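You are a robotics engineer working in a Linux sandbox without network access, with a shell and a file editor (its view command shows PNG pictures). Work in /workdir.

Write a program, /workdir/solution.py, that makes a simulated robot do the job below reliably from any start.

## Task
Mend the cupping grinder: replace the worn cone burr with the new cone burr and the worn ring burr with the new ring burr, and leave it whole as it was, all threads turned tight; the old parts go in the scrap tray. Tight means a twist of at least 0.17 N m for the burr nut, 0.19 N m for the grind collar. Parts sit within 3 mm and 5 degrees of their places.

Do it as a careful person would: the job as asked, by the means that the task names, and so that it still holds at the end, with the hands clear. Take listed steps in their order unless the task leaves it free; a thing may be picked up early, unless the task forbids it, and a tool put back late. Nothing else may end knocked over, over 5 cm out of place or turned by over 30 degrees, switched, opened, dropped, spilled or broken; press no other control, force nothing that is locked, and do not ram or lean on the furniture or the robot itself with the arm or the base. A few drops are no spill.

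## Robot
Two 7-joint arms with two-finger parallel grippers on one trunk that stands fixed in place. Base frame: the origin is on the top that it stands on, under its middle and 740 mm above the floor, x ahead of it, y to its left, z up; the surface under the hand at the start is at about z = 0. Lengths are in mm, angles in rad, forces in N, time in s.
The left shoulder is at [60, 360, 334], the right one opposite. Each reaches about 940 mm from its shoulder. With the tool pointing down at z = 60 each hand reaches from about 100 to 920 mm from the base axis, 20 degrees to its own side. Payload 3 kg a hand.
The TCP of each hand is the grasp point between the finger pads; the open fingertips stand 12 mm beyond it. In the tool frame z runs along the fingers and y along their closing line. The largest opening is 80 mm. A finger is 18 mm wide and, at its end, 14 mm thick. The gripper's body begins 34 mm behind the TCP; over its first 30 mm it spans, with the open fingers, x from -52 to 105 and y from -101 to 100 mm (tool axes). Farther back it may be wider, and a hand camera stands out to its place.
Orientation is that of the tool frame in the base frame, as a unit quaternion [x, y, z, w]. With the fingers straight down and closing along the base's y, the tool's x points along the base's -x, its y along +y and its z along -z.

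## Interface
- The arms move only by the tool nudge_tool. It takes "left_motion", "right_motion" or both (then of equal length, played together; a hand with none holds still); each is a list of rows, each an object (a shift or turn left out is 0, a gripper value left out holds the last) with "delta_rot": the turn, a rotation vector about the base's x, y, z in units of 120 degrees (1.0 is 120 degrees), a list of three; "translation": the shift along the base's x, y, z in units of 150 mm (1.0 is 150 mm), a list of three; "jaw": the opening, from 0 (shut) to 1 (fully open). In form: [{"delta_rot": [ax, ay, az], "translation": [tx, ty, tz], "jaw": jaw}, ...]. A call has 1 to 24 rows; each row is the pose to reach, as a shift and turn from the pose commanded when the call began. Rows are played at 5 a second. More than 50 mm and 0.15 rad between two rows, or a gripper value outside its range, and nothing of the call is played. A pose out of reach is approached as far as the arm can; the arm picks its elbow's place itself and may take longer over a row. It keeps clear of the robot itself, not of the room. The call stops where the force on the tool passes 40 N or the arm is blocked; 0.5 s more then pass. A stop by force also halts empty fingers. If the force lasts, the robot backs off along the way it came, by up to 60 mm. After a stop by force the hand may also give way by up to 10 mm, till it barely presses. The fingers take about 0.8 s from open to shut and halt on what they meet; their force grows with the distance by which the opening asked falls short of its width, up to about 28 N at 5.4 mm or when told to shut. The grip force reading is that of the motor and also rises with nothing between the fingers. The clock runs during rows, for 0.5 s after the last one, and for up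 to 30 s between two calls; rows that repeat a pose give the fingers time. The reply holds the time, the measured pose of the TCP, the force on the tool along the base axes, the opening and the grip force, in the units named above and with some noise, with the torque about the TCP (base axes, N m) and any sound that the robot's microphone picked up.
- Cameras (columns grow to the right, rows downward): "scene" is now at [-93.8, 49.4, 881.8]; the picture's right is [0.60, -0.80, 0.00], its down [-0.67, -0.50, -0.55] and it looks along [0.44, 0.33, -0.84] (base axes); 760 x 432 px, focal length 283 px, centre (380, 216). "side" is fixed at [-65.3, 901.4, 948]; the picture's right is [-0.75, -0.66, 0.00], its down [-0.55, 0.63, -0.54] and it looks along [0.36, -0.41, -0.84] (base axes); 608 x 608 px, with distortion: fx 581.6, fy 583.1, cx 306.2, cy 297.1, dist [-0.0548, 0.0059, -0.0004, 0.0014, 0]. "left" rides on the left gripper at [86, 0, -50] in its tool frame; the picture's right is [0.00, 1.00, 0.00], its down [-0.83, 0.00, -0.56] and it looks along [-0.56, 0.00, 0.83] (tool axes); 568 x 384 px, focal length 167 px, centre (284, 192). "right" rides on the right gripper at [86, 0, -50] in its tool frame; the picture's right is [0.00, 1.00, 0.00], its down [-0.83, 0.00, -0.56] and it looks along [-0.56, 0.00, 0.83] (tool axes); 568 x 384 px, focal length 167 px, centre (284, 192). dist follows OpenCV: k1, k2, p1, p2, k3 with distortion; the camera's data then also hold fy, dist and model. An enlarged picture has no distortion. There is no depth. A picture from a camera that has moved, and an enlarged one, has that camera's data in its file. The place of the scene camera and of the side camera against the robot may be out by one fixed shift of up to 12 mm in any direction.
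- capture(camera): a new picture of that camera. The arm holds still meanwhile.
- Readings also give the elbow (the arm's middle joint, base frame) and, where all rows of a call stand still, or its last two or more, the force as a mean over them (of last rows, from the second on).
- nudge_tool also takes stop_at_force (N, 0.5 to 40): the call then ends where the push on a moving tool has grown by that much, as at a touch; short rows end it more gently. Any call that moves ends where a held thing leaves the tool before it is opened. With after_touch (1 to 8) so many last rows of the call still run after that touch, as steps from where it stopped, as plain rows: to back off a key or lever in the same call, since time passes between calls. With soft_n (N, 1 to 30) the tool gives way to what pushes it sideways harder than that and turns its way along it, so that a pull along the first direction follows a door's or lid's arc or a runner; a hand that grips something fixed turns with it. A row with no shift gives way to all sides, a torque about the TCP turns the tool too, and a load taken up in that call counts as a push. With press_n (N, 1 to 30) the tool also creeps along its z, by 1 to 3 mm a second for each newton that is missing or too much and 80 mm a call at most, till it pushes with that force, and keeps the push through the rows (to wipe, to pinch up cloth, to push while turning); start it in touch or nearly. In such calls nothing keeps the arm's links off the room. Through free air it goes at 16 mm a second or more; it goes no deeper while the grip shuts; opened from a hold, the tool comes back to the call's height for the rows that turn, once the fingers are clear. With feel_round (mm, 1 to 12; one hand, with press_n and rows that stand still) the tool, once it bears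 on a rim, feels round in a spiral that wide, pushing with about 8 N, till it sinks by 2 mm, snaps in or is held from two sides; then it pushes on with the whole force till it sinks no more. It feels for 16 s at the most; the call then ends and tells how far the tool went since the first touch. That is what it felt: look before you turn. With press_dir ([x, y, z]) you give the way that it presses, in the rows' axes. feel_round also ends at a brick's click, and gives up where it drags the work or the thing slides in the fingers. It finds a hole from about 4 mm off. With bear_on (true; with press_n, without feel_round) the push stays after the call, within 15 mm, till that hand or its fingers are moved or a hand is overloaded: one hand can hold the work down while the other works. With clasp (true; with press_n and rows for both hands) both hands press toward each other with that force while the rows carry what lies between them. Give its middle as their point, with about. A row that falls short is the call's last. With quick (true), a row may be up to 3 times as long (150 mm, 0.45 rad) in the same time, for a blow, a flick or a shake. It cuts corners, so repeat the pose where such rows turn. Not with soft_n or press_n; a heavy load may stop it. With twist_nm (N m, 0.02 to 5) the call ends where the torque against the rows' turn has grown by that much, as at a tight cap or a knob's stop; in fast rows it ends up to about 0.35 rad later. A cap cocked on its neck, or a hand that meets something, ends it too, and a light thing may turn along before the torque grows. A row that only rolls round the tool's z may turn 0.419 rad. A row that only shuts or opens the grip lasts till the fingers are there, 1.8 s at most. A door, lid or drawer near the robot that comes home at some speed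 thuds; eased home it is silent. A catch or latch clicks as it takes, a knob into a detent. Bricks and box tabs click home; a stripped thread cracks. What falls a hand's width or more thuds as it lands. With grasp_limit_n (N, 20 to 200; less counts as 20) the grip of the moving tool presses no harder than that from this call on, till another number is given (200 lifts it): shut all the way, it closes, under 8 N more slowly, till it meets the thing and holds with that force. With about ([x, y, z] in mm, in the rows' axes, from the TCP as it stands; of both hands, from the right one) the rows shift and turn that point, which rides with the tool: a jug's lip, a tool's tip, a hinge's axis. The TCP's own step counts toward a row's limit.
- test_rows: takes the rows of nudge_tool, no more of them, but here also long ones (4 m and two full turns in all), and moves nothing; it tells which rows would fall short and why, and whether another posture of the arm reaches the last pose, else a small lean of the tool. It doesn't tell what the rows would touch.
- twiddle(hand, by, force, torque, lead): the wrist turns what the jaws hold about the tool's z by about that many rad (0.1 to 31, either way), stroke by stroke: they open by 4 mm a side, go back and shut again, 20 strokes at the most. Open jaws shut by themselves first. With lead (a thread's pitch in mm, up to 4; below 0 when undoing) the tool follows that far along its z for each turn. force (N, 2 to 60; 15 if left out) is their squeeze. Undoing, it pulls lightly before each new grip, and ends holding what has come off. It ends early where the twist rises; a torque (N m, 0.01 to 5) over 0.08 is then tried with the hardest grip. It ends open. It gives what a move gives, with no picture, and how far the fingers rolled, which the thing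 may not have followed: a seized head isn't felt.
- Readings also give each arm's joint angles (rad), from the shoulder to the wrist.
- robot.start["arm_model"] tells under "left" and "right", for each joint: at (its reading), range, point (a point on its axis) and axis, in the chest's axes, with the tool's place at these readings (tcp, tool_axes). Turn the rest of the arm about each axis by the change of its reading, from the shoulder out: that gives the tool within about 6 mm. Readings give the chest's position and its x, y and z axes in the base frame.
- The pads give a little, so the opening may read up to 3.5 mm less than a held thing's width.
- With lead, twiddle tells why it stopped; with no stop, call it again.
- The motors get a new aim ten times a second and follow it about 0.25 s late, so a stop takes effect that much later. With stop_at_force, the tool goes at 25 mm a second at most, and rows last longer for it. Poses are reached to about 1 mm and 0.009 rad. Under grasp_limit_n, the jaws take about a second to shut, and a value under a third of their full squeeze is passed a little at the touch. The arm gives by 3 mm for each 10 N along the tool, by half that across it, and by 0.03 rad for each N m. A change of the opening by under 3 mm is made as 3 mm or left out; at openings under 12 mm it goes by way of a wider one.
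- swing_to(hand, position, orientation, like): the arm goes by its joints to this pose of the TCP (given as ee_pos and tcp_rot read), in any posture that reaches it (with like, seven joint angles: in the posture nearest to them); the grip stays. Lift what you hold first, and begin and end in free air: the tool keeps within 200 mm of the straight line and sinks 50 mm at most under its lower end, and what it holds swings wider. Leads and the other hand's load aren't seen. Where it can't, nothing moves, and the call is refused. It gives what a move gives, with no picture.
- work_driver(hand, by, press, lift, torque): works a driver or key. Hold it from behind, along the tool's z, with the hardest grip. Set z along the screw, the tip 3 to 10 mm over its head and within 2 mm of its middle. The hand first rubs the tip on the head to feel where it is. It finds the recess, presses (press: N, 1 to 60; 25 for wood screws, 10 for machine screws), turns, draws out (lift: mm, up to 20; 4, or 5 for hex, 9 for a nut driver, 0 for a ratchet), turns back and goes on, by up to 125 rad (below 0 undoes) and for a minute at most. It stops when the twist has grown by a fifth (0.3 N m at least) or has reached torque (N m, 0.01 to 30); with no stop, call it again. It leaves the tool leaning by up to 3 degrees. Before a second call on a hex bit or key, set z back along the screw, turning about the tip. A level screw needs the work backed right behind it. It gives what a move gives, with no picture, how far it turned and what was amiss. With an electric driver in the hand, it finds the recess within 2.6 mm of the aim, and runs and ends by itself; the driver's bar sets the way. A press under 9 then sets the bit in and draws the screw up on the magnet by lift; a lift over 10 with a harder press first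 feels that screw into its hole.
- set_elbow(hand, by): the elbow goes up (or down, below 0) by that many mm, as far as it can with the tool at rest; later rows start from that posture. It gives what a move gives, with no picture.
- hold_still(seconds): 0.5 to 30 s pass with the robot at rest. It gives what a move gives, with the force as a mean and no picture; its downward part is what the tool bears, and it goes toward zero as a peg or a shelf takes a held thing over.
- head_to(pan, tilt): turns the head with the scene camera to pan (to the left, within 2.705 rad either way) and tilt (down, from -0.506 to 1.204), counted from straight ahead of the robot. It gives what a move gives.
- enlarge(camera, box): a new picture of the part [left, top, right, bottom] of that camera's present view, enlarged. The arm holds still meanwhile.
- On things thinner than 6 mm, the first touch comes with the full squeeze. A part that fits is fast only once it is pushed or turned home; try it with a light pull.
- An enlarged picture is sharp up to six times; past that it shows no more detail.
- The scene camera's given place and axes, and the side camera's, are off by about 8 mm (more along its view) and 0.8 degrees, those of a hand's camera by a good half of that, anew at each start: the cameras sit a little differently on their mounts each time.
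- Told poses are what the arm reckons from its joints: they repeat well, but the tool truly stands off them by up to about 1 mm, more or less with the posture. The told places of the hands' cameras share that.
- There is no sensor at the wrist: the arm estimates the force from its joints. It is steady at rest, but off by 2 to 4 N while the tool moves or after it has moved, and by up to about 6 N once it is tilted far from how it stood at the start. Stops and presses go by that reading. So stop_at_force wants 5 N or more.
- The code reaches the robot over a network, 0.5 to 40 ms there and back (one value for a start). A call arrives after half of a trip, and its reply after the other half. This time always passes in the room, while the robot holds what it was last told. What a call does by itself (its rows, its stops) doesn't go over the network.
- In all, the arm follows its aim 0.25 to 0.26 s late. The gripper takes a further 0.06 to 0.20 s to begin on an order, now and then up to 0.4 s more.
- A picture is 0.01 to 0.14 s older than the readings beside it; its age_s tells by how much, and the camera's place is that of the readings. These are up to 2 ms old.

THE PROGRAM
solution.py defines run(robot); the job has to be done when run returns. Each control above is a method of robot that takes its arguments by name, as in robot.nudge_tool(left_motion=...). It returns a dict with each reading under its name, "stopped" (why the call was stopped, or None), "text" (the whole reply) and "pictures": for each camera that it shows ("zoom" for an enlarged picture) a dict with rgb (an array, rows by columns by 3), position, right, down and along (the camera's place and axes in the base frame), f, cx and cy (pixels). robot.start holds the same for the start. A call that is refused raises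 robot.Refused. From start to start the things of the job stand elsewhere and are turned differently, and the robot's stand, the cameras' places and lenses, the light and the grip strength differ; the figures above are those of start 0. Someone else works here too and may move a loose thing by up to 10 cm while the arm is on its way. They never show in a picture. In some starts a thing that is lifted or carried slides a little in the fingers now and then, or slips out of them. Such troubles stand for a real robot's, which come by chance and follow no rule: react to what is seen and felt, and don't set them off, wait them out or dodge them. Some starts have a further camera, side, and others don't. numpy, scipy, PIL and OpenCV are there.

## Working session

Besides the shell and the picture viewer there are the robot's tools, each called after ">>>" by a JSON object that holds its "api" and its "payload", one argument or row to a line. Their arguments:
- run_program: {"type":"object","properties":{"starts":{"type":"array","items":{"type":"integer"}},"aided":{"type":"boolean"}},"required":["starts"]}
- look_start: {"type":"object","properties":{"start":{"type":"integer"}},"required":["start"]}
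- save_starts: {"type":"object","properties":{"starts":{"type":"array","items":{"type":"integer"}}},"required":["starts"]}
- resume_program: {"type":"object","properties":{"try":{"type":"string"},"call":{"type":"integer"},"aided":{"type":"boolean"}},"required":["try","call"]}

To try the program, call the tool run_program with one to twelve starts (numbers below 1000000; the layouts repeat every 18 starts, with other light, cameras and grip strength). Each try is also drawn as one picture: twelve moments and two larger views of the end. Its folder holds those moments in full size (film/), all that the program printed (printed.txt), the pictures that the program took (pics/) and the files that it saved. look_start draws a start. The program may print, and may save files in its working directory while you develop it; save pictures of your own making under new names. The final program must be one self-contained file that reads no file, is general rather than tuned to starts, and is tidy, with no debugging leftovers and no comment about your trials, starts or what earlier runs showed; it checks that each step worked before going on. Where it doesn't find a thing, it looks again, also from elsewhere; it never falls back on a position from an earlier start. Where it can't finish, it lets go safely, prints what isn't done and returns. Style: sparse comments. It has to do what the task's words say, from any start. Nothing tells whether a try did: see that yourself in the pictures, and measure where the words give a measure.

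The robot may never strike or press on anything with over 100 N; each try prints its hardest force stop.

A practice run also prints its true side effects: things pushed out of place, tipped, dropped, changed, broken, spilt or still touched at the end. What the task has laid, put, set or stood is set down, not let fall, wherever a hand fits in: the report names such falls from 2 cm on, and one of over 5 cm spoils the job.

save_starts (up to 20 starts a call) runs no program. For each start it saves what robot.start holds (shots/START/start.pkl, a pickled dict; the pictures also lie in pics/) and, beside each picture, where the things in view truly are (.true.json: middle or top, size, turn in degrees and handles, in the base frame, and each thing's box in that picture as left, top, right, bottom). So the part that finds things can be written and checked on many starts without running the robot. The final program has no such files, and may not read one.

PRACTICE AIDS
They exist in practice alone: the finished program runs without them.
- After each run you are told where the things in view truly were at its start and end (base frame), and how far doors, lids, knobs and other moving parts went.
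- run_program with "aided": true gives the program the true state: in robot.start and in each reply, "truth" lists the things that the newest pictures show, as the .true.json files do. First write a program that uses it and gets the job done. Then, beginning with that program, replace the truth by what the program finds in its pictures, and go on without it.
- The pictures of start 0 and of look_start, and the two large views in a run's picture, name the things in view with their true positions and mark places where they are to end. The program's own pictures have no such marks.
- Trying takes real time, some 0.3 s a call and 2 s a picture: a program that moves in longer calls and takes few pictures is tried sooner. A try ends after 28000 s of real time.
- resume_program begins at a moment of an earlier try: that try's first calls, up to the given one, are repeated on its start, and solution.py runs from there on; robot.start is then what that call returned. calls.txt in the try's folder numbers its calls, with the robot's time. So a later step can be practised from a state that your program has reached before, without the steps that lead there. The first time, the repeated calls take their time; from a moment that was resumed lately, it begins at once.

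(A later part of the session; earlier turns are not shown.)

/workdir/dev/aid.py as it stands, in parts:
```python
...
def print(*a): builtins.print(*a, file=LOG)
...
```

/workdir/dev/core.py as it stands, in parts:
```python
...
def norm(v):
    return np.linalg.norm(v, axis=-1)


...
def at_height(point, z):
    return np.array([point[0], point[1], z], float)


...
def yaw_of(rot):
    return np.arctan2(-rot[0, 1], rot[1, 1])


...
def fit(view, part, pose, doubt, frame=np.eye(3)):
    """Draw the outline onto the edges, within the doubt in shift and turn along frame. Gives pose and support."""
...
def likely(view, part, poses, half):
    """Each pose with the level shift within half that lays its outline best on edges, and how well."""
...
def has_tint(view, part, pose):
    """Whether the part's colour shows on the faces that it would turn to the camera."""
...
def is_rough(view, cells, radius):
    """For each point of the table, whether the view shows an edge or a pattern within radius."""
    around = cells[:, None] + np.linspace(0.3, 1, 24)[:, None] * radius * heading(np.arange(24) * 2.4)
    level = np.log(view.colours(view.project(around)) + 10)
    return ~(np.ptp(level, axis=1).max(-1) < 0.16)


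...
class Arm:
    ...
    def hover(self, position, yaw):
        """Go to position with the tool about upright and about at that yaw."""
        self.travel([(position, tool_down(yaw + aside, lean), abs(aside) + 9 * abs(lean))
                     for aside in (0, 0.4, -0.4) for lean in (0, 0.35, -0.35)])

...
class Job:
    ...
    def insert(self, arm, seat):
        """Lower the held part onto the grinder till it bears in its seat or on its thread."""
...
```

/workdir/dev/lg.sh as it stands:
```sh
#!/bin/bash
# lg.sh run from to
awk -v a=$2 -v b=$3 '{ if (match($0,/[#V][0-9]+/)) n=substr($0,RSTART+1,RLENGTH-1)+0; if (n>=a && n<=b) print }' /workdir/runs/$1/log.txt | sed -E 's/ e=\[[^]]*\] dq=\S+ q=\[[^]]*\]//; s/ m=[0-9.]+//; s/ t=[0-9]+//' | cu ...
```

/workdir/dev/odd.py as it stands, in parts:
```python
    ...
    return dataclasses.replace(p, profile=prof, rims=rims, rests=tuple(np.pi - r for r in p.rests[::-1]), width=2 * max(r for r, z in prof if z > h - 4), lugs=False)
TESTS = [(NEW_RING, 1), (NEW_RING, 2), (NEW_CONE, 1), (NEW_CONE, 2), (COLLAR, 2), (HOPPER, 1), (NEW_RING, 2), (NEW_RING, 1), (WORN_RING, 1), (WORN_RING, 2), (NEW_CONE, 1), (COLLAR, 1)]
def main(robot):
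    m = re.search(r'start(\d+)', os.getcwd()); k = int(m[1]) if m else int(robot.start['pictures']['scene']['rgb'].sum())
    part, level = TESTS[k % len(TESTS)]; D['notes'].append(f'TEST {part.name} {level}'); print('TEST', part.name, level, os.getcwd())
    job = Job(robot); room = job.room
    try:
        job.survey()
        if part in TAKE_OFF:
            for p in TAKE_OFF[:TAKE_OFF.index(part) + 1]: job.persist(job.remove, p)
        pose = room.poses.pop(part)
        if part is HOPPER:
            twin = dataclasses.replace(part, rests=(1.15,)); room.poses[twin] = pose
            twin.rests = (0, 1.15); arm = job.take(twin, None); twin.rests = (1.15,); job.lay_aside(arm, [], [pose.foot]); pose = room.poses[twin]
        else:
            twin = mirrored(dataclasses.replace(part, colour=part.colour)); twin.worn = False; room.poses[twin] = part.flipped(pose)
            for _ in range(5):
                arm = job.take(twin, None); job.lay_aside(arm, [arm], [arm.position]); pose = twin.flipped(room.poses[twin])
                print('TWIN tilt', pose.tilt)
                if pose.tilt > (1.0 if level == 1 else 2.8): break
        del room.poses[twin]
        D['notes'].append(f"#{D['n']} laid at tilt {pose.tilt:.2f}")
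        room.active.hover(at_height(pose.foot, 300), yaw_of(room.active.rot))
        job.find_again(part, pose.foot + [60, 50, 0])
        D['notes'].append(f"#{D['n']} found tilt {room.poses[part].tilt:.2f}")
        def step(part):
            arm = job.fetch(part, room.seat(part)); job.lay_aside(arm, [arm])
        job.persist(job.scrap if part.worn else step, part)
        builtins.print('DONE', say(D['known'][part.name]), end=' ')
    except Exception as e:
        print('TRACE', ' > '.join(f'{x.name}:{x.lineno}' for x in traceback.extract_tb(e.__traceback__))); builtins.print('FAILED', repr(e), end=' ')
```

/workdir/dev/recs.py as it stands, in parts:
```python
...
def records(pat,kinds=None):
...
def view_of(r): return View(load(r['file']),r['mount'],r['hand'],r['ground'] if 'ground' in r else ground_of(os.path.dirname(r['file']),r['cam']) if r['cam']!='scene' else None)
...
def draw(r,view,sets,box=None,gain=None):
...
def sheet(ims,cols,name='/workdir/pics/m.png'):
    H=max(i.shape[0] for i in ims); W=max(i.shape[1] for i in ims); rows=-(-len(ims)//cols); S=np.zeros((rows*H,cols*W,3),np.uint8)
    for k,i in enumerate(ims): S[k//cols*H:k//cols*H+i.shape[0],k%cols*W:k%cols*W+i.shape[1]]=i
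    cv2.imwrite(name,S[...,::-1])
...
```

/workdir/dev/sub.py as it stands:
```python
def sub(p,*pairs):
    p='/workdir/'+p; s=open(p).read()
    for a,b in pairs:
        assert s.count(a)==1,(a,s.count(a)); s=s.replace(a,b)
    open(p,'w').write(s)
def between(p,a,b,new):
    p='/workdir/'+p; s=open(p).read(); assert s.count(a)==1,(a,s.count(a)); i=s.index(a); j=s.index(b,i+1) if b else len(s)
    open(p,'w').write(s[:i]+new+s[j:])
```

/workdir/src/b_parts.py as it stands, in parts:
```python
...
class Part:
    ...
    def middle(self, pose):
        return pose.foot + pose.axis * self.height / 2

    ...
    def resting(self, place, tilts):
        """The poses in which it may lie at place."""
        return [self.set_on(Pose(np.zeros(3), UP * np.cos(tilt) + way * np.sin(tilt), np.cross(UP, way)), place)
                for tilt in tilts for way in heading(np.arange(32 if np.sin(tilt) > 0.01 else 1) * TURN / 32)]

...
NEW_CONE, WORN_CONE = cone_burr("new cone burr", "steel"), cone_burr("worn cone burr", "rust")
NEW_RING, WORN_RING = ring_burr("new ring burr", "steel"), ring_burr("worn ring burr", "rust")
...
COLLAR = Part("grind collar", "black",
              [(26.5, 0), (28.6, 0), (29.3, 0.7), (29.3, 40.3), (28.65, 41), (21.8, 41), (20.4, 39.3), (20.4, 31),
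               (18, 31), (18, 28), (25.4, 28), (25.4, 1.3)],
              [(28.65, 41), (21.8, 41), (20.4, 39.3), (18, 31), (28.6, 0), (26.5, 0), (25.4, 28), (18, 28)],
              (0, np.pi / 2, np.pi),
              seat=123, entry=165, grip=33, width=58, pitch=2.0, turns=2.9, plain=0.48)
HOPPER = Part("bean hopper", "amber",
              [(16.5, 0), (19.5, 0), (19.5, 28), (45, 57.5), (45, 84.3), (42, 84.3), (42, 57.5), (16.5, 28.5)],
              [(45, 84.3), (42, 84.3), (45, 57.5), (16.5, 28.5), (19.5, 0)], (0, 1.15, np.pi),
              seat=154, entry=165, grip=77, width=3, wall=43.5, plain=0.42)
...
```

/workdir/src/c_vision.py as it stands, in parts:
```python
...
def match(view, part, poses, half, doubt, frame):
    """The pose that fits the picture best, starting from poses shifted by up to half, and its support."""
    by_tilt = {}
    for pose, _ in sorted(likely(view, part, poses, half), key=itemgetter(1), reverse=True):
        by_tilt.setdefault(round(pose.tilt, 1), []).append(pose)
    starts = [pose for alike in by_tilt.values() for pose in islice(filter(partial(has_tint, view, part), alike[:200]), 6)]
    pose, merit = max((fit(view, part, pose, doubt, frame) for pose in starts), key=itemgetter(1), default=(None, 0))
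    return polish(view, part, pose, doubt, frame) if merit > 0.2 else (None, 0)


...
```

```bash
cd /workdir; dev/lg.sh 043_start500017 120 215 | grep -vE "^  V|jaw=|stop_|n[0-9]+ d=" | sed -E 's/ F=\[[^]]*\] Tz=\S+//; s/ o=.*//' | cut -c1-130 | head -50; cd dev; cat > t9.py <<'E'
from recs import *
ims=[]; seen=set()
for r in records('043_start500023',['part']):
    if 76<r['n']<141 and r['t'] and r['poses'] is None and r['n'] not in seen:
        c=np.array(r['t']['centre'],float); d=norm(r['places'][:,:2]-c[:2]).min()
        if d<40:
            seen.add(r['n']); v=view_of(r); print(r['n'],d,r['s'],r['got'] and r['got'][0]); ims.append(draw(r,v,[(at_height(p,0)[None],(255,0,0)) for p in r['places']],(c,70),0.8))
sheet(ims,4)
E
OMP_NUM_THREADS=1 python3 t9.py
```

```text
  #120 l swing p=[358.0 -245.8 274.7] yaw=2.65 tilt=0.12
  #121 l swing p=[414.4 -225.8 359.7] yaw=2.98 tilt=0.00
confirm ['new ring burr', ''] #123 real=404 cpu=53
  #124 l swing p=[418.5 -144.6 359.3] yaw=-2.26 tilt=0.00
take ['new ring burr', ''] #125 real=409 cpu=54
  #126 l swing p=[399.3 370.9 400.1] yaw=-1.10 tilt=0.00
  #127 l swing p=[275.3 708.0 450.7] yaw=0.05 tilt=0.00
  #128 l swing p=[-139.9 798.0 486.1] yaw=1.20 tilt=0.00
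  #129 r swing p=[446.4 -591.2 400.2] yaw=-1.10 tilt=0.01
  #130 r swing p=[339.4 -308.4 53.2] yaw=-1.05 tilt=1.00
lay_aside ['right', '', ''] #137 real=440 cpu=57
  #138 r swing p=[394.0 -295.1 400.1] yaw=1.52 tilt=0.00
  #139 r swing p=[468.6 -288.2 72.4] yaw=2.62 tilt=0.50
set_down ['right', '[436.2 -269.1 0.0]'] #140 real=461 cpu=59
take ['new ring burr', ''] #146 real=476 cpu=60
  #147 r swing p=[439.5 -319.8 168.0] yaw=0.24 tilt=0.34
  #148 r swing p=[429.8 -264.9 77.2] yaw=-0.52 tilt=0.00
lay_aside ['right', '', ''] #155 real=500 cpu=62
  #156 r swing p=[513.0 -287.5 193.5] yaw=-1.06 tilt=0.37
  #157 r swing p=[389.9 -133.3 519.9] yaw=-0.03 tilt=0.00
  #158 r swing p=[289.4 284.9 77.0] yaw=0.78 tilt=0.00
set_down ['right', '[296.2 290.9 0.0]'] #159 real=523 cpu=67
take ['new ring burr', ''] #165 real=535 cpu=67
  #166 r swing p=[211.4 63.8 399.8] yaw=0.78 tilt=0.00
  #167 r swing p=[457.0 -182.7 419.3] yaw=0.29 tilt=0.00
  #168 r swing p=[448.2 -518.9 437.6] yaw=-0.21 tilt=0.00
  #169 r swing p=[-100.9 -710.3 471.9] yaw=-1.20 tilt=0.00
  OUT take the left arm cannot get there
recover ['new ring burr'] #169 real=567 cpu=85
search ['', '[299.0 303.5 22.1]'] #171 real=584 cpu=85
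  #174 l swing p=[345.1 710.9 449.7] yaw=-1.08 tilt=0.00
  #175 l swing p=[455.9 271.4 359.7] yaw=2.94 tilt=0.00
confirm ['new ring burr', ''] #177 real=608 cpu=93
  #178 l swing p=[391.4 421.6 360.0] yaw=-2.25 tilt=0.01
take ['new ring burr', ''] #179 real=611 cpu=93
  #180 l swing p=[288.0 461.9 142.9] yaw=-1.53 tilt=0.95
  #180 REFUSED l [288.0 461.9 142.9]->[305.5 573.3 216.2] q=[0.50 -0.06 -0.49 2.79 -0.69 1.26 -1.26]->[1.36 0.57 -1.16 2.96 -1.42 
  #181 l swing p=[262.5 528.6 139.9] yaw=-1.30 tilt=1.42
  #181 REFUSED l [262.5 528.6 139.9]->[305.5 573.3 216.2] q=[0.89 0.25 -0.79 2.87 -1.06 1.31 -0.65]->[1.36 0.57 -1.16 2.96 -1.42 1
  #181 REFUSED l [262.5 528.6 139.9]->[275.6 558.2 168.5] q=[0.89 0.25 -0.79 2.87 -1.06 1.31 -0.65]->[1.13 0.41 -0.97 2.91 -1.24 1
  #182 REFUSED l [276.1 558.7 168.7]->[305.5 573.3 216.2] q=[0.94 0.32 -0.83 2.91 -1.29 1.41 -0.33]->[1.36 0.57 -1.16 2.96 -1.42 1
  #184 l swing p=[251.5 258.5 56.3] yaw=-2.35 tilt=1.00
  #190 l swing p=[251.8 257.4 55.8] yaw=-2.35 tilt=1.00
lay_aside ['left', '', ''] #197 real=653 cpu=98
  #198 l swing p=[306.9 567.0 163.8] yaw=-1.51 tilt=1.52
  #199 l swing p=[487.3 219.5 400.1] yaw=-2.35 tilt=0.00
  #200 l swing p=[439.2 -13.8 379.3] yaw=2.85 tilt=0.46
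  #201 l swing p=[256.0 -159.9 69.2] yaw=1.57 tilt=0.50
set_down ['left', '[256.2 -129.1 0.0]'] #202 real=687 cpu=103
take ['new ring burr', ''] #208 real=698 cpu=103
78 9.752948272189267 0.5304039010482899 [427.3  -21.91  22.85]
128 9.752948272189267 0.41408712919252977 [248.4  -34.96  25.3 ]
```

View /workdir/pics/m.png

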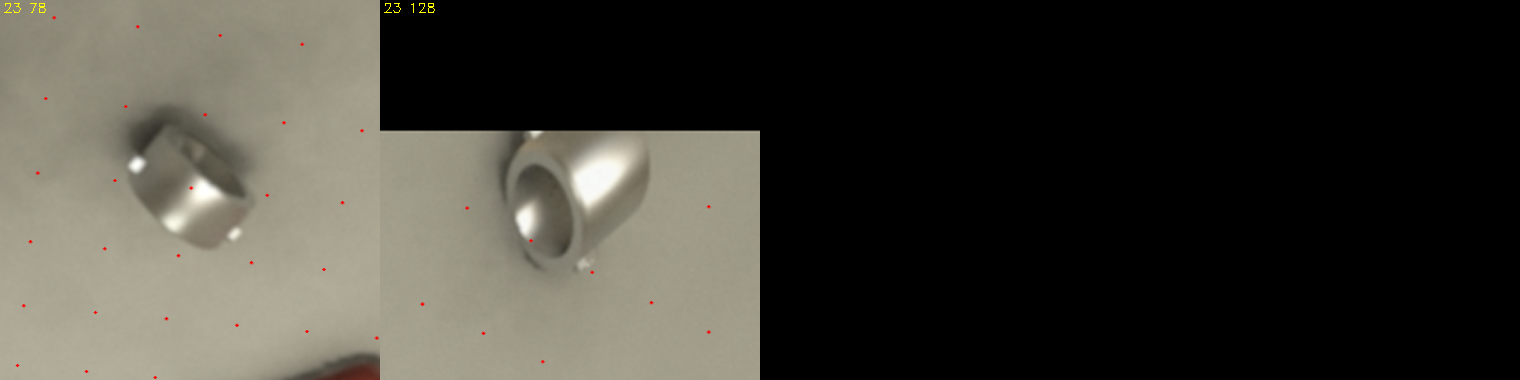

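```bash
cd /workdir/dev; cat > t9.py <<'E'
from recs import *
for r in records('043_start500023',['part']):
    if r['n'] in (78,) and r['poses'] is None:
        v=view_of(r); p=NEW_RING; c=np.array(r['t']['centre'],float); cells=r['places']
        poses=[pose for cell,sh in zip(cells,is_rough(v,cells,22)) for pose in p.resting(cell,p.rests if sh else (0,))]
        L=sorted(likely(v,p,poses,18),key=itemgetter(1),reverse=True)
        L=[x for x in L if abs(x[0].tilt-1.57)<.1]
        for k,(pose,m) in enumerate(L[:60]):
            d=norm(p.middle(pose)-c)
            if k<8 or d<15: print(k,p.middle(pose),round(m,2),'tint',has_tint(v,p,pose),'d %.0f'%d,'fit %.2f'%fit(v,p,pose,(3,3,2,0.03,0.03,0.1))[1])
        break
E
OMP_NUM_THREADS=1 python3 t9.py
```

```text
0 [ 284.56 -252.39   22.  ] 0.6 tint False d 146 fit 0.45
1 [ 284.56 -252.39   22.  ] 0.58 tint False d 146 fit 0.45
2 [426.62 -33.2   22.  ] 0.58 tint True d 123 fit 0.50
3 [426.62 -33.2   22.  ] 0.57 tint True d 123 fit 0.51
4 [ 273.53 -283.31   22.  ] 0.57 tint True d 176 fit 0.30
5 [ 271.7  -284.23   22.  ] 0.57 tint True d 178 fit 0.28
6 [423.87 -54.93  22.  ] 0.53 tint True d 102 fit 0.42
7 [423.87 -54.93  22.  ] 0.52 tint True d 102 fit 0.42
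13 [ 390.19 -149.52   22.  ] 0.46 tint True d 2 fit 0.63
19 [ 390.19 -149.52   22.  ] 0.43 tint True d 2 fit 0.65
45 [ 397.21 -140.67   22.  ] 0.38 tint True d 13 fit 0.40
47 [ 399.05 -148.6    22.  ] 0.37 tint True d 11 fit 0.35
50 [ 399.97 -147.69   22.  ] 0.37 tint True d 12 fit 0.31
53 [ 395.37 -141.58   22.  ] 0.36 tint True d 11 fit 0.41
54 [ 396.62 -141.58   22.  ] 0.36 tint True d 12 fit 0.39
```

```bash
cd /workdir; python3 - <<'E'
import sys; sys.path.insert(0,'dev')
from sub import *
sub('src/c_vision.py',
("""    starts = [pose for alike in by_tilt.values() for pose in islice(filter(partial(has_tint, view, part), alike[:200]), 6)]
""","""    starts = [pose for alike in by_tilt.values()
              for pose in islice(filter(partial(has_tint, view, part), alike[:200]), 6 + len(alike) // 40)]
"""))
sub('dev/odd.py',
("TESTS = [(NEW_RING, 1), (NEW_RING, 2), (NEW_CONE, 1), (NEW_CONE, 2), (COLLAR, 2), (HOPPER, 1), (NEW_RING, 2), (NEW_RING, 1), (WORN_RING, 1), (WORN_RING, 2), (NEW_CONE, 1), (COLLAR, 1)]",
 "TESTS = [(NEW_RING, 1), (NEW_CONE, 2), (COLLAR, 2), (HOPPER, 1), (COLLAR, 1), (WORN_CONE, 2), (HOPPER, 1)]"),
("        room.active.hover(at_height(pose.foot, 300), yaw_of(room.active.rot))","        with suppress(OutOfReach): room.active.hover(at_height(pose.foot, 300), yaw_of(room.active.rot))"))
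E
dev/build.sh aid.py odd.py; cd dev; OMP_NUM_THREADS=1 timeout 550 python3 t7.py '0[34][0289]_*' 25 2>&1 | cut -c1-220; cat fk.sh
```

```text
('bean hopper', 'near', False) 4 false before 0 now 0 max 0.25 0.27
('bean hopper', 'near', True) 25 found before 25 now 25 med 0.59 0.59 []
('bean hopper', 'sweep', True) 2 found before 2 now 2 med 0.61 0.61 []
('burr nut', 'near', False) 25 false before 1 now 0 max 0.80 0.39
('burr nut', 'near', True) 25 found before 24 now 25 med 0.90 0.91 []
('burr nut', 'sweep', False) 25 false before 2 now 3 max 0.63 0.60
('burr nut', 'sweep', True) 10 found before 6 now 9 med 0.63 0.72 [('0_start82', 274, 0.7, 0, 999)]
('grind collar', 'near', False) 2 false before 0 now 0 max 0.29 0.30
('grind collar', 'near', True) 25 found before 25 now 25 med 0.65 0.62 []
('grind collar', 'sweep', False) 1 false before 0 now 1 max 0.28 0.31
('grind collar', 'sweep', True) 3 found before 3 now 3 med 0.76 0.85 []
('hopper lid', 'near', False) 4 false before 0 now 0 max 0.00 0.00
('hopper lid', 'near', True) 25 found before 25 now 25 med 0.89 0.89 []
('new cone burr', 'near', False) 25 false before 4 now 5 max 0.43 0.38
('new cone burr', 'near', True) 25 found before 25 now 24 med 0.75 0.75 [('_start144', 87, 0.33, 0.32, 188)]
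('new cone burr', 'sweep', True) 3 found before 3 now 3 med 0.69 0.69 []
('new ring burr', 'near', False) 25 false before 4 now 2 max 0.48 0.51
('new ring burr', 'near', True) 25 found before 25 now 25 med 0.79 0.82 []
('new ring burr', 'sweep', False) 25 false before 20 now 18 max 0.52 0.51
('new ring burr', 'sweep', True) 7 found before 7 now 7 med 0.80 0.83 []
('worn cone burr', 'near', True) 25 found before 25 now 25 med 0.79 0.78 []
('worn cone burr', 'sweep', True) 1 found before 1 now 1 med 0.83 0.83 []
('worn ring burr', 'near', True) 25 found before 25 now 25 med 0.65 0.69 []
#!/bin/bash
cd /workdir/dev; export OMP_NUM_THREADS=1; python3 fake.py 0 1 2 3 4 5 6 7 8 > /tmp/a.txt 2>&1 & python3 fake.py 9 10 11 12 13 14 15 16 17 > /tmp/b.txt 2>&1; wait; cat /tmp/a.txt /tmp/b.txt | tr -s ' '
```

```bash
cd /workdir; timeout 560 dev/fk.sh | cut -c1-200
```

```text
0 OK t=594 calls=417 swings=90 cpu=38 survey t=76 lr lid:l [496 100] hopper:r [176 100] collar:l [356 40] ring:l [306 225] nut:l [436 200] cone:l [328 178] cone:l nut:l ring:l collar:l hopper:r lid:l
1 OK t=571 calls=408 swings=84 cpu=43 survey t=66 lr lid:r [ 406 -170] hopper:r [ 466 -310] collar:r [146 110] ring:r [ 231 -194] nut:r [146 -10] cone:l [ 252 -242] cone:r nut:r ring:r collar:r hopper
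2 OK t=606 calls=428 swings=91 cpu=46 survey t=66 lr lid:r [326 250] hopper:r [146 110] collar:r [446 250] ring:r [ 286 -208] nut:r [326 -70] cone:r [ 296 -157] cone:r nut:r ring:lL0.3F [ 146 -110] ri
3 OK t=559 calls=396 swings=74 cpu=38 survey t=67 lr lid:r [ 486 -210] hopper:r [ 406 -330] collar:r [306 290] ring:r [ 278 -205] nut:r [146 -10] cone:r [ 301 -159] cone:r nut:r ring:r collar:r hopper
4 OK t=558 calls=401 swings=78 cpu=42 survey t=67 lr lid:r [156 100] hopper:r [216 -60] collar:r [ 536 -180] ring:l [ 350 -178] nut:l [436 280] cone:l [ 329 -226] cone:l nut:l ring:r collar:r hopper:r
5 OK t=616 calls=430 swings=98 cpu=47 survey t=73 lr lid:l [276 -80] hopper:l [396 460] collar:l [176 20] ring:l [ 388 -216] nut:l [396 280] cone:l [ 404 -265] cone:r nut:r ring:lL0.3F [396 280] ring:
6 OK t=569 calls=402 swings=82 cpu=40 survey t=66 lr lid:r [356 260] hopper:r [ 416 -300] collar:r [156 80] ring:l [ 211 -181] nut:l [176 -40] cone:l [ 229 -229] cone:lF nut:l ring:l collar:r hopper:r
7 OK t=569 calls=407 swings=83 cpu=40 survey t=68 lr lid:r [ 376 -100] hopper:r [ 536 -160] collar:r [156 100] ring:r [ 227 -194] nut:r [236 -40] cone:l [ 217 -245] cone:lF nut:l ring:r collar:r hoppe
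8 OK t=567 calls=404 swings=83 cpu=43 survey t=65 lr lid:r [426 230] hopper:r [ 306 -110] collar:r [146 110] ring:l [ 203 -231] nut:l [166 -70] cone:l [ 174 -274] cone:r nut:rF ring:r collar:r hopper:
9 OK t=571 calls=400 swings=78 cpu=36 survey t=66 lr lid:r [356 180] hopper:r [ 416 -340] collar:r [156 60] ring:l [ 277 -173] nut:l [176 -60] cone:l [ 283 -225] cone:lF nut:l ring:r collar:r hopper:r
10 OK t=565 calls=402 swings=81 cpu=35 survey t=66 lr lid:r [316 260] hopper:r [ 496 -300] collar:r [156 60] ring:l [ 338 -204] nut:l [176 -80] cone:l [ 318 -156] cone:l nut:l ring:lF collar:r hopper:
11 OK t=614 calls=445 swings=100 cpu=43 survey t=88 lr lid:r [236 20] hopper:r [156 120] collar:r [416 60] ring:r [421 -55] nut:r [296 -80] cone:r [ 412 -106] cone:lF nut:l ring:lL0.3F [416 400] ring:
12 OK t=567 calls=396 swings=77 cpu=37 survey t=62 lr lid:r [176 60] hopper:r [316 280] collar:r [276 140] ring:r [ 297 -230] nut:r [ 376 -140] cone:l [ 265 -271] cone:l nut:l ring:r collar:r hopper:r
13 OK t=622 calls=424 swings=105 cpu=60 survey t=66 lr lid:r [ 256 -110] hopper:r [ 396 -290] collar:r [256 190] ring:l [ 127 -200] nut:r [296 290] cone:r [ 150 -246] cone:lF nut:r ring:r collar:r hop
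14 OK t=563 calls=400 swings=78 cpu=37 survey t=64 lr lid:r [156 110] hopper:r [176 -50] collar:r [416 230] ring:l [ 342 -209] nut:l [296 -90] cone:l [ 373 -250] cone:lF nut:l ring:lF collar:l hopper:
15 OK t=603 calls=425 swings=90 cpu=37 survey t=67 lr lid:r [156 100] hopper:r [196 -40] collar:r [356 260] ring:r [ 284 -220] nut:r [396 -60] cone:r [ 292 -169] cone:r nut:r ring:lL0.3F [496 300] rin
16 OK t=689 calls=479 swings=124 cpu=61 survey t=92 lr lid:r [326 -10] hopper:r [186 10] collar:r [446 -10] ring:r [253 165] nut:r [346 150] cone:r [243 114] cone:lF [346 90] cone:r nut:r ring:l [346 
17 OK t=562 calls=402 swings=80 cpu=37 survey t=68 lr lid:r [186 10] hopper:r [ 386 -210] collar:r [326 -10] ring:r [ 239 -173] nut:r [346 290] cone:r [ 257 -125] cone:r nut:r ring:r collar:r hopper:r
```

>>> {"api": "run_program", "payload": {
  "starts": [500024,500025,500026,500027,500028,500029,500030,500031,500032,500033,500034,500035],
  "aided": true
}}

```text
start 500024: the program ran to its end; ended at 94 s after 58 calls; force stops 0; side effects: none; picture: runs/044_start500024/film.png
truly, at the start (base frame, mm): new cone burr middle [221.0, 166.0, 11.0], turned 61.0 degrees; new ring burr middle [195.0, 332.0, 11.0], turned 26.0 degrees; bean hopper middle [306.0, 50.0, 196.0], turned -90.0 degrees; hopper lid middle [306.0, 50.0, 245.0], turned -90.0 degrees; grind collar middle [306.0, 50.0, 144.0], turned -90.0 degrees; scrap tray top [295.0, -187.0, 4.0], turned -93.0 degrees; grinder leaflet middle [496.0, -48.0, 133.0], turned -94.0 degrees
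truly, at the end (base frame, mm): new cone burr middle [221.0, 166.0, 11.0], turned 61.0 degrees; new ring burr middle [327.0, 502.0, 21.0], turned -121.0 degrees; bean hopper middle [306.0, 50.0, 196.0], turned -90.0 degrees; hopper lid middle [306.0, 50.0, 245.0], turned -90.0 degrees; grind collar middle [306.0, 50.0, 144.0], turned -90.0 degrees; scrap tray top [295.0, -187.0, 4.0], turned -93.0 degrees; white plug middle [206.0, 675.0, 7.0], turned 0.0 degrees; red plug middle [251.0, 689.0, 7.0], turned 0.0 degrees; green plug middle [296.0, 687.0, 7.0], turned 0.0 degrees; yellow plug middle [161.0, 699.0, 7.0], turned 0.0 degrees; blue plug middle [116.0, 701.0, 7.0], turned 0.0 degrees
FAILED Trouble('something slipped from the right hand') 57 calls, real 146 TEST new ring burr 1; #57 something slipped from the right hand

start 500025: the program ran to its end; ended at 213 s after 131 calls; force stops 0; side effects: none; picture: runs/044_start500025/film.png
truly, at the start (base frame, mm): new cone burr middle [124.0, 158.0, 11.0], turned -179.0 degrees; new ring burr middle [264.0, 195.0, 11.0], turned -73.0 degrees; bean hopper middle [306.0, 50.0, 196.0], turned -90.0 degrees; hopper lid middle [306.0, 50.0, 245.0], turned -90.0 degrees; grind collar middle [306.0, 50.0, 144.0], turned -90.0 degrees; scrap tray top [292.0, -187.0, 4.0], turned -109.0 degrees; grinder leaflet middle [484.0, 136.0, 133.0], turned -85.0 degrees
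truly, at the end (base frame, mm): new cone burr middle [407.0, -128.0, 11.0], turned 91.0 degrees; new ring burr middle [264.0, 195.0, 11.0], turned -73.0 degrees; bean hopper middle [306.0, 50.0, 196.0], turned -90.0 degrees; hopper lid middle [306.0, 50.0, 245.0], turned -90.0 degrees; grind collar middle [306.0, 50.0, 144.0], turned -90.0 degrees; scrap tray top [292.0, -187.0, 4.0], turned -109.0 degrees; scrap tray middle [292.0, -187.0, 11.0], turned -109.0 degrees; grinder leaflet middle [499.0, 131.0, 133.0], turned -80.0 degrees; thumb nut middle [376.0, -460.0, 7.0], turned -90.0 degrees; screen lid middle [246.0, -440.0, 12.0], turned -90.0 degrees; yellow grading screen middle [409.0, -575.0, 16.0], turned -90.0 degrees
FAILED Trouble('something slipped from the right hand') 130 calls, real 439 TEST new cone burr 2; #130 something slipped from the right hand

start 500026: the program ran to its end; ended at 204 s after 143 calls; force stops 0; side effects: none; picture: runs/044_start500026/film.png
truly, at the start (base frame, mm): new cone burr middle [454.0, 126.0, 11.0], turned -130.0 degrees; new ring burr middle [311.0, 246.0, 11.0], turned 123.0 degrees; bean hopper middle [356.0, 100.0, 196.0], turned -90.0 degrees; hopper lid middle [356.0, 100.0, 245.0], turned -90.0 degrees; grind collar middle [356.0, 100.0, 144.0], turned -90.0 degrees; scrap tray top [342.0, -199.0, 4.0], turned -114.0 degrees; grinder leaflet middle [622.0, 138.0, 133.0], turned -97.0 degrees
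truly, at the end (base frame, mm): new cone burr middle [454.0, 126.0, 11.0], turned -130.0 degrees; new ring burr middle [311.0, 246.0, 11.0], turned 123.0 degrees; bean hopper middle [216.0, -60.0, 42.0], turned 46.0 degrees; hopper lid middle [156.0, 100.0, 14.0], turned -120.0 degrees; burr nut middle [356.0, 100.0, 158.0], turned -90.0 degrees; grind collar middle [439.0, -42.0, 21.0], turned 174.0 degrees; worn cone burr middle [356.0, 100.0, 140.0], turned -90.0 degrees; worn ring burr middle [356.0, 100.0, 140.0], turned -90.0 degrees; scrap tray top [342.0, -199.0, 4.0], turned -114.0 degrees; scrap tray middle [342.0, -199.0, 11.0], turned -114.0 degrees; grinder leaflet middle [622.0, 138.0, 133.0], turned -97.0 degrees; thumb nut middle [426.0, -410.0, 7.0], turned -90.0 degrees; screen lid middle [296.0, -390.0, 12.0], turned -90.0 degrees
FAILED Trouble('something slipped from the right hand') 143 calls, real 401 TEST grind collar 2; #143 something slipped from the right hand

start 500027: the program ran to its end; ended at 234 s after 153 calls; force stops 0; side effects: none; picture: runs/044_start500027/film.png
truly, at the start (base frame, mm): new cone burr middle [280.0, 305.0, 11.0], turned -77.0 degrees; new ring burr middle [167.0, 455.0, 11.0], turned -27.0 degrees; bean hopper middle [356.0, 100.0, 196.0], turned -90.0 degrees; hopper lid middle [356.0, 100.0, 245.0], turned -90.0 degrees; grind collar middle [356.0, 100.0, 144.0], turned -90.0 degrees; scrap tray top [392.0, -239.0, 4.0], turned -64.0 degrees; grinder leaflet middle [598.0, 169.0, 133.0], turned -87.0 degrees
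truly, at the end (base frame, mm): new cone burr middle [280.0, 305.0, 11.0], turned -77.0 degrees; new ring burr middle [167.0, 455.0, 11.0], turned -27.0 degrees; bean hopper middle [398.0, 440.0, 42.0], turned -30.0 degrees; hopper lid middle [277.0, -80.0, 14.0], turned -123.0 degrees; burr nut middle [356.0, 100.0, 158.0], turned -90.0 degrees; grind collar middle [356.0, 100.0, 144.0], turned -90.0 degrees; scrap tray top [392.0, -239.0, 4.0], turned -64.0 degrees; grinder leaflet middle [598.0, 169.0, 133.0], turned -87.0 degrees; green plug middle [346.0, 737.0, 7.0], turned 0.0 degrees
DONE [398.0 440.0 42.0] yaw=-30 tilt=0 153 calls, real 439 TEST bean hopper 1; #113 laid at tilt 1.12; #118 found tilt 1.11

start 500028: the program ran to its end; ended at 340 s after 200 calls; force stops 0; side effects: none; picture: runs/044_start500028/film.png
truly, at the start (base frame, mm): new cone burr middle [250.0, 151.0, 11.0], turned -173.0 degrees; new ring burr middle [405.0, 105.0, 11.0], turned -103.0 degrees; bean hopper middle [356.0, 0.0, 196.0], turned -90.0 degrees; hopper lid middle [356.0, 0.0, 245.0], turned -90.0 degrees; grind collar middle [356.0, 0.0, 144.0], turned -90.0 degrees; scrap tray top [219.0, -202.0, 4.0], turned -69.0 degrees; grinder leaflet middle [586.0, 26.0, 133.0], turned -97.0 degrees
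truly, at the end (base frame, mm): new cone burr middle [250.0, 151.0, 11.0], turned -173.0 degrees; new ring burr middle [405.0, 105.0, 11.0], turned -103.0 degrees; bean hopper middle [416.0, -299.0, 42.0], turned -14.0 degrees; hopper lid middle [357.0, 260.0, 14.0], turned -90.0 degrees; burr nut middle [356.0, 0.0, 158.0], turned -90.0 degrees; grind collar middle [176.0, 59.0, 21.0], turned 37.0 degrees; worn ring burr middle [355.0, 0.0, 140.0], turned -90.0 degrees; scrap tray top [219.0, -202.0, 4.0], turned -69.0 degrees; scrap tray middle [219.0, -202.0, 11.0], turned -69.0 degrees; grinder leaflet middle [586.0, 26.0, 133.0], turned -97.0 degrees
DONE [176.0 59.0 21.0] yaw=37 tilt=0 200 calls, real 704 TEST grind collar 1; #118 something slipped from the right hand; #118 recover grind collar; #161 laid at tilt 1.58; #166 found tilt 1.58

start 500029: the program ran to its end; ended at 584 s after 362 calls; force stops 0; side effects: none; picture: runs/044_start500029/film.png
truly, at the start (base frame, mm): new cone burr middle [353.0, 357.0, 11.0], turned -109.0 degrees; new ring burr middle [371.0, 287.0, 11.0], turned 148.0 degrees; bean hopper middle [356.0, 100.0, 196.0], turned -90.0 degrees; hopper lid middle [356.0, 100.0, 245.0], turned -90.0 degrees; grind collar middle [356.0, 100.0, 144.0], turned -90.0 degrees; scrap tray top [219.0, -216.0, 4.0], turned -93.0 degrees; grinder leaflet middle [582.0, 185.0, 133.0], turned -95.0 degrees
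truly, at the end (base frame, mm): new cone burr middle [353.0, 357.0, 11.0], turned -109.0 degrees; new ring burr middle [371.0, 287.0, 11.0], turned 148.0 degrees; bean hopper middle [537.0, -160.0, 42.0], turned -120.0 degrees; hopper lid middle [377.0, -99.0, 14.0], turned -120.0 degrees; grind collar middle [155.0, 100.0, 21.0], turned -39.0 degrees; worn cone burr middle [218.0, -187.0, 15.0], turned -120.0 degrees; worn ring burr middle [216.0, -40.0, 11.0], turned 75.0 degrees; scrap tray top [219.0, -216.0, 4.0], turned -93.0 degrees; scrap tray middle [219.0, -216.0, 11.0], turned -93.0 degrees; screen lid middle [296.0, -390.0, 12.0], turned -90.0 degrees; thumb nut middle [426.0, -410.0, 7.0], turned -90.0 degrees; blue grading screen middle [294.0, -525.0, 16.0], turned -90.0 degrees; yellow grading screen middle [459.0, -525.0, 16.0], turned -90.0 degrees
DONE [218.0 -187.0 15.0] yaw=-120 tilt=0 362 calls, real 1205 TEST worn cone burr 2; #334 laid at tilt 0.00; #339 found tilt 0.00

start 500030: the program ran to its end; ended at 205 s after 132 calls; force stops 0; side effects: none; picture: runs/044_start500030/film.png
truly, at the start (base frame, mm): new cone burr middle [303.0, 245.0, 11.0], turned 163.0 degrees; new ring burr middle [204.0, 256.0, 11.0], turned 71.0 degrees; bean hopper middle [306.0, 50.0, 196.0], turned -90.0 degrees; hopper lid middle [306.0, 50.0, 245.0], turned -90.0 degrees; grind collar middle [306.0, 50.0, 144.0], turned -90.0 degrees; scrap tray top [191.0, -250.0, 4.0], turned -124.0 degrees; grinder leaflet middle [508.0, -74.0, 133.0], turned -81.0 degrees
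truly, at the end (base frame, mm): new cone burr middle [303.0, 245.0, 11.0], turned 163.0 degrees; new ring burr middle [204.0, 256.0, 11.0], turned 71.0 degrees; bean hopper middle [326.0, -130.0, 42.0], turned 42.0 degrees; hopper lid middle [426.0, 230.0, 14.0], turned -120.0 degrees; burr nut middle [306.0, 50.0, 158.0], turned -90.0 degrees; grind collar middle [306.0, 50.0, 144.0], turned -90.0 degrees; scrap tray top [191.0, -250.0, 4.0], turned -124.0 degrees; grinder leaflet middle [508.0, -74.0, 133.0], turned -81.0 degrees; scrap tray middle [191.0, -250.0, 11.0], turned -124.0 degrees; screen lid middle [246.0, -440.0, 12.0], turned -90.0 degrees; thumb nut middle [376.0, -460.0, 7.0], turned -90.0 degrees
DONE [326.0 -130.0 42.0] yaw=42 tilt=0 132 calls, real 392 TEST bean hopper 1; #104 laid at tilt 1.12; #113 found tilt 1.12

start 500031: the program ran to its end; ended at 201 s after 129 calls; force stops 0; side effects: none; picture: runs/044_start500031/film.png
truly, at the start (base frame, mm): new cone burr middle [235.0, 125.0, 11.0], turned -164.0 degrees; new ring burr middle [402.0, 293.0, 11.0], turned -27.0 degrees; bean hopper middle [356.0, 0.0, 196.0], turned -90.0 degrees; hopper lid middle [356.0, 0.0, 245.0], turned -90.0 degrees; grind collar middle [356.0, 0.0, 144.0], turned -90.0 degrees; scrap tray top [284.0, -196.0, 4.0], turned -91.0 degrees; grinder leaflet middle [579.0, -66.0, 133.0], turned -85.0 degrees
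truly, at the end (base frame, mm): new cone burr middle [235.0, 125.0, 11.0], turned -164.0 degrees; new ring burr middle [376.0, 181.0, 11.0], turned -34.0 degrees; bean hopper middle [356.0, 0.0, 196.0], turned -90.0 degrees; hopper lid middle [356.0, 0.0, 245.0], turned -90.0 degrees; grind collar middle [356.0, 0.0, 144.0], turned -90.0 degrees; scrap tray top [284.0, -196.0, 4.0], turned -91.0 degrees; grinder leaflet middle [579.0, -66.0, 133.0], turned -85.0 degrees; scrap tray middle [284.0, -196.0, 11.0], turned -91.0 degrees
DONE [376.0 181.0 11.0] yaw=-34 tilt=0 129 calls, real 364 TEST new ring burr 1; #73 laid at tilt 1.57; #78 found tilt 1.58

start 500032: the program ran to its end; ended at 299 s after 176 calls; force stops 0; side effects: none; picture: runs/044_start500032/film.png
truly, at the start (base frame, mm): new cone burr middle [365.0, 124.0, 11.0], turned -67.0 degrees; new ring burr middle [230.0, 135.0, 11.0], turned -27.0 degrees; bean hopper middle [356.0, 0.0, 196.0], turned -90.0 degrees; hopper lid middle [356.0, 0.0, 245.0], turned -90.0 degrees; grind collar middle [356.0, 0.0, 144.0], turned -90.0 degrees; scrap tray top [330.0, -184.0, 4.0], turned -67.0 degrees; grinder leaflet middle [579.0, 53.0, 133.0], turned -79.0 degrees
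truly, at the end (base frame, mm): new cone burr middle [336.0, 220.0, 11.0], turned -117.0 degrees; new ring burr middle [230.0, 135.0, 11.0], turned -27.0 degrees; bean hopper middle [356.0, 0.0, 196.0], turned -90.0 degrees; hopper lid middle [356.0, 0.0, 245.0], turned -90.0 degrees; grind collar middle [356.0, 0.0, 144.0], turned -90.0 degrees; scrap tray top [330.0, -184.0, 4.0], turned -67.0 degrees; grinder leaflet middle [579.0, 53.0, 133.0], turned -79.0 degrees; scrap tray middle [330.0, -184.0, 11.0], turned -67.0 degrees; white plug middle [256.0, 625.0, 7.0], turned 0.0 degrees; green plug middle [346.0, 637.0, 7.0], turned 0.0 degrees; red plug middle [301.0, 639.0, 7.0], turned 0.0 degrees
DONE [336.0 220.0 11.0] yaw=-117 tilt=0 176 calls, real 591 TEST new cone burr 2; #153 laid at tilt 0.01; #160 found tilt 0.00

start 500033: the program ran to its end; ended at 388 s after 252 calls; force stops 0; side effects: none; picture: runs/044_start500033/film.png
truly, at the start (base frame, mm): new cone burr middle [313.0, 521.0, 11.0], turned 172.0 degrees; new ring burr middle [97.0, 481.0, 11.0], turned -171.0 degrees; bean hopper middle [356.0, 200.0, 196.0], turned -90.0 degrees; hopper lid middle [356.0, 200.0, 245.0], turned -90.0 degrees; grind collar middle [356.0, 200.0, 144.0], turned -90.0 degrees; scrap tray top [414.0, -77.0, 4.0], turned -92.0 degrees; grinder leaflet middle [600.0, 121.0, 133.0], turned -92.0 degrees
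truly, at the end (base frame, mm): new cone burr middle [313.0, 521.0, 11.0], turned 172.0 degrees; new ring burr middle [97.0, 481.0, 11.0], turned -171.0 degrees; bean hopper middle [157.0, 119.0, 42.0], turned -74.0 degrees; hopper lid middle [237.0, 20.0, 14.0], turned -135.0 degrees; burr nut middle [356.0, 200.0, 158.0], turned -90.0 degrees; grind collar middle [416.0, 60.0, 21.0], turned 112.0 degrees; worn ring burr middle [356.0, 200.0, 140.0], turned -90.0 degrees; scrap tray top [414.0, -77.0, 4.0], turned -92.0 degrees; scrap tray middle [414.0, -77.0, 11.0], turned -92.0 degrees; grinder leaflet middle [600.0, 121.0, 133.0], turned -92.0 degrees; screen lid middle [296.0, -290.0, 12.0], turned -90.0 degrees; thumb nut middle [426.0, -310.0, 7.0], turned -90.0 degrees
DONE [416.0 60.0 21.0] yaw=112 tilt=0 249 calls, real 806 TEST grind collar 2; #186 laid at tilt 3.14; #192 found tilt 3.13

start 500034: the program ran to its end; ended at 196 s after 126 calls; force stops 0; side effects: none; picture: runs/044_start500034/film.png
truly, at the start (base frame, mm): new cone burr middle [414.0, 215.0, 11.0], turned -90.0 degrees; new ring burr middle [186.0, 196.0, 11.0], turned -91.0 degrees; bean hopper middle [356.0, 0.0, 196.0], turned -90.0 degrees; hopper lid middle [356.0, 0.0, 245.0], turned -90.0 degrees; grind collar middle [356.0, 0.0, 144.0], turned -90.0 degrees; scrap tray top [284.0, -248.0, 4.0], turned -128.0 degrees; grinder leaflet middle [567.0, -87.0, 133.0], turned -97.0 degrees
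truly, at the end (base frame, mm): new cone burr middle [414.0, 215.0, 11.0], turned -90.0 degrees; new ring burr middle [186.0, 196.0, 11.0], turned -91.0 degrees; bean hopper middle [316.0, 280.0, 42.0], turned -85.0 degrees; hopper lid middle [176.0, 60.0, 14.0], turned 45.0 degrees; burr nut middle [356.0, 0.0, 158.0], turned -90.0 degrees; grind collar middle [356.0, 0.0, 144.0], turned -90.0 degrees; scrap tray top [284.0, -248.0, 4.0], turned -128.0 degrees; grinder leaflet middle [567.0, -87.0, 133.0], turned -97.0 degrees; white plug middle [256.0, 625.0, 7.0], turned 0.0 degrees; green plug middle [346.0, 637.0, 7.0], turned 0.0 degrees; red plug middle [301.0, 639.0, 7.0], turned 0.0 degrees; yellow plug middle [211.0, 649.0, 7.0], turned 0.0 degrees
DONE [316.0 280.0 42.0] yaw=-85 tilt=0 126 calls, real 362 TEST bean hopper 1; #102 laid at tilt 1.11; #109 found tilt 1.11

start 500035: the program ran to its end; ended at 349 s after 212 calls; force stops 0; side effects: none; picture: runs/044_start500035/film.png
truly, at the start (base frame, mm): new cone burr middle [304.0, 398.0, 11.0], turned 86.0 degrees; new ring burr middle [72.0, 114.0, 11.0], turned -14.0 degrees; bean hopper middle [256.0, 50.0, 196.0], turned -90.0 degrees; hopper lid middle [256.0, 50.0, 245.0], turned -90.0 degrees; grind collar middle [256.0, 50.0, 144.0], turned -90.0 degrees; scrap tray top [137.0, -220.0, 4.0], turned -63.0 degrees; grinder leaflet middle [444.0, 40.0, 133.0], turned -87.0 degrees
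truly, at the end (base frame, mm): new cone burr middle [304.0, 398.0, 11.0], turned 86.0 degrees; new ring burr middle [72.0, 114.0, 11.0], turned -14.0 degrees; bean hopper middle [276.0, -90.0, 42.0], turned 16.0 degrees; hopper lid middle [415.0, -310.0, 14.0], turned 165.0 degrees; burr nut middle [256.0, 50.0, 158.0], turned -90.0 degrees; grind collar middle [416.0, 368.0, 21.0], turned 16.0 degrees; worn ring burr middle [256.0, 50.0, 140.0], turned -90.0 degrees; scrap tray top [137.0, -220.0, 4.0], turned -63.0 degrees; grinder leaflet middle [444.0, 40.0, 133.0], turned -87.0 degrees; green plug middle [246.0, 687.0, 7.0], turned 0.0 degrees; red plug middle [201.0, 689.0, 7.0], turned 0.0 degrees; white plug middle [156.0, 675.0, 7.0], turned 0.0 degrees
DONE [416.0 368.0 21.0] yaw=16 tilt=0 211 calls, real 693 TEST grind collar 1; #152 laid at tilt 1.58; #158 found tilt 1.57
```

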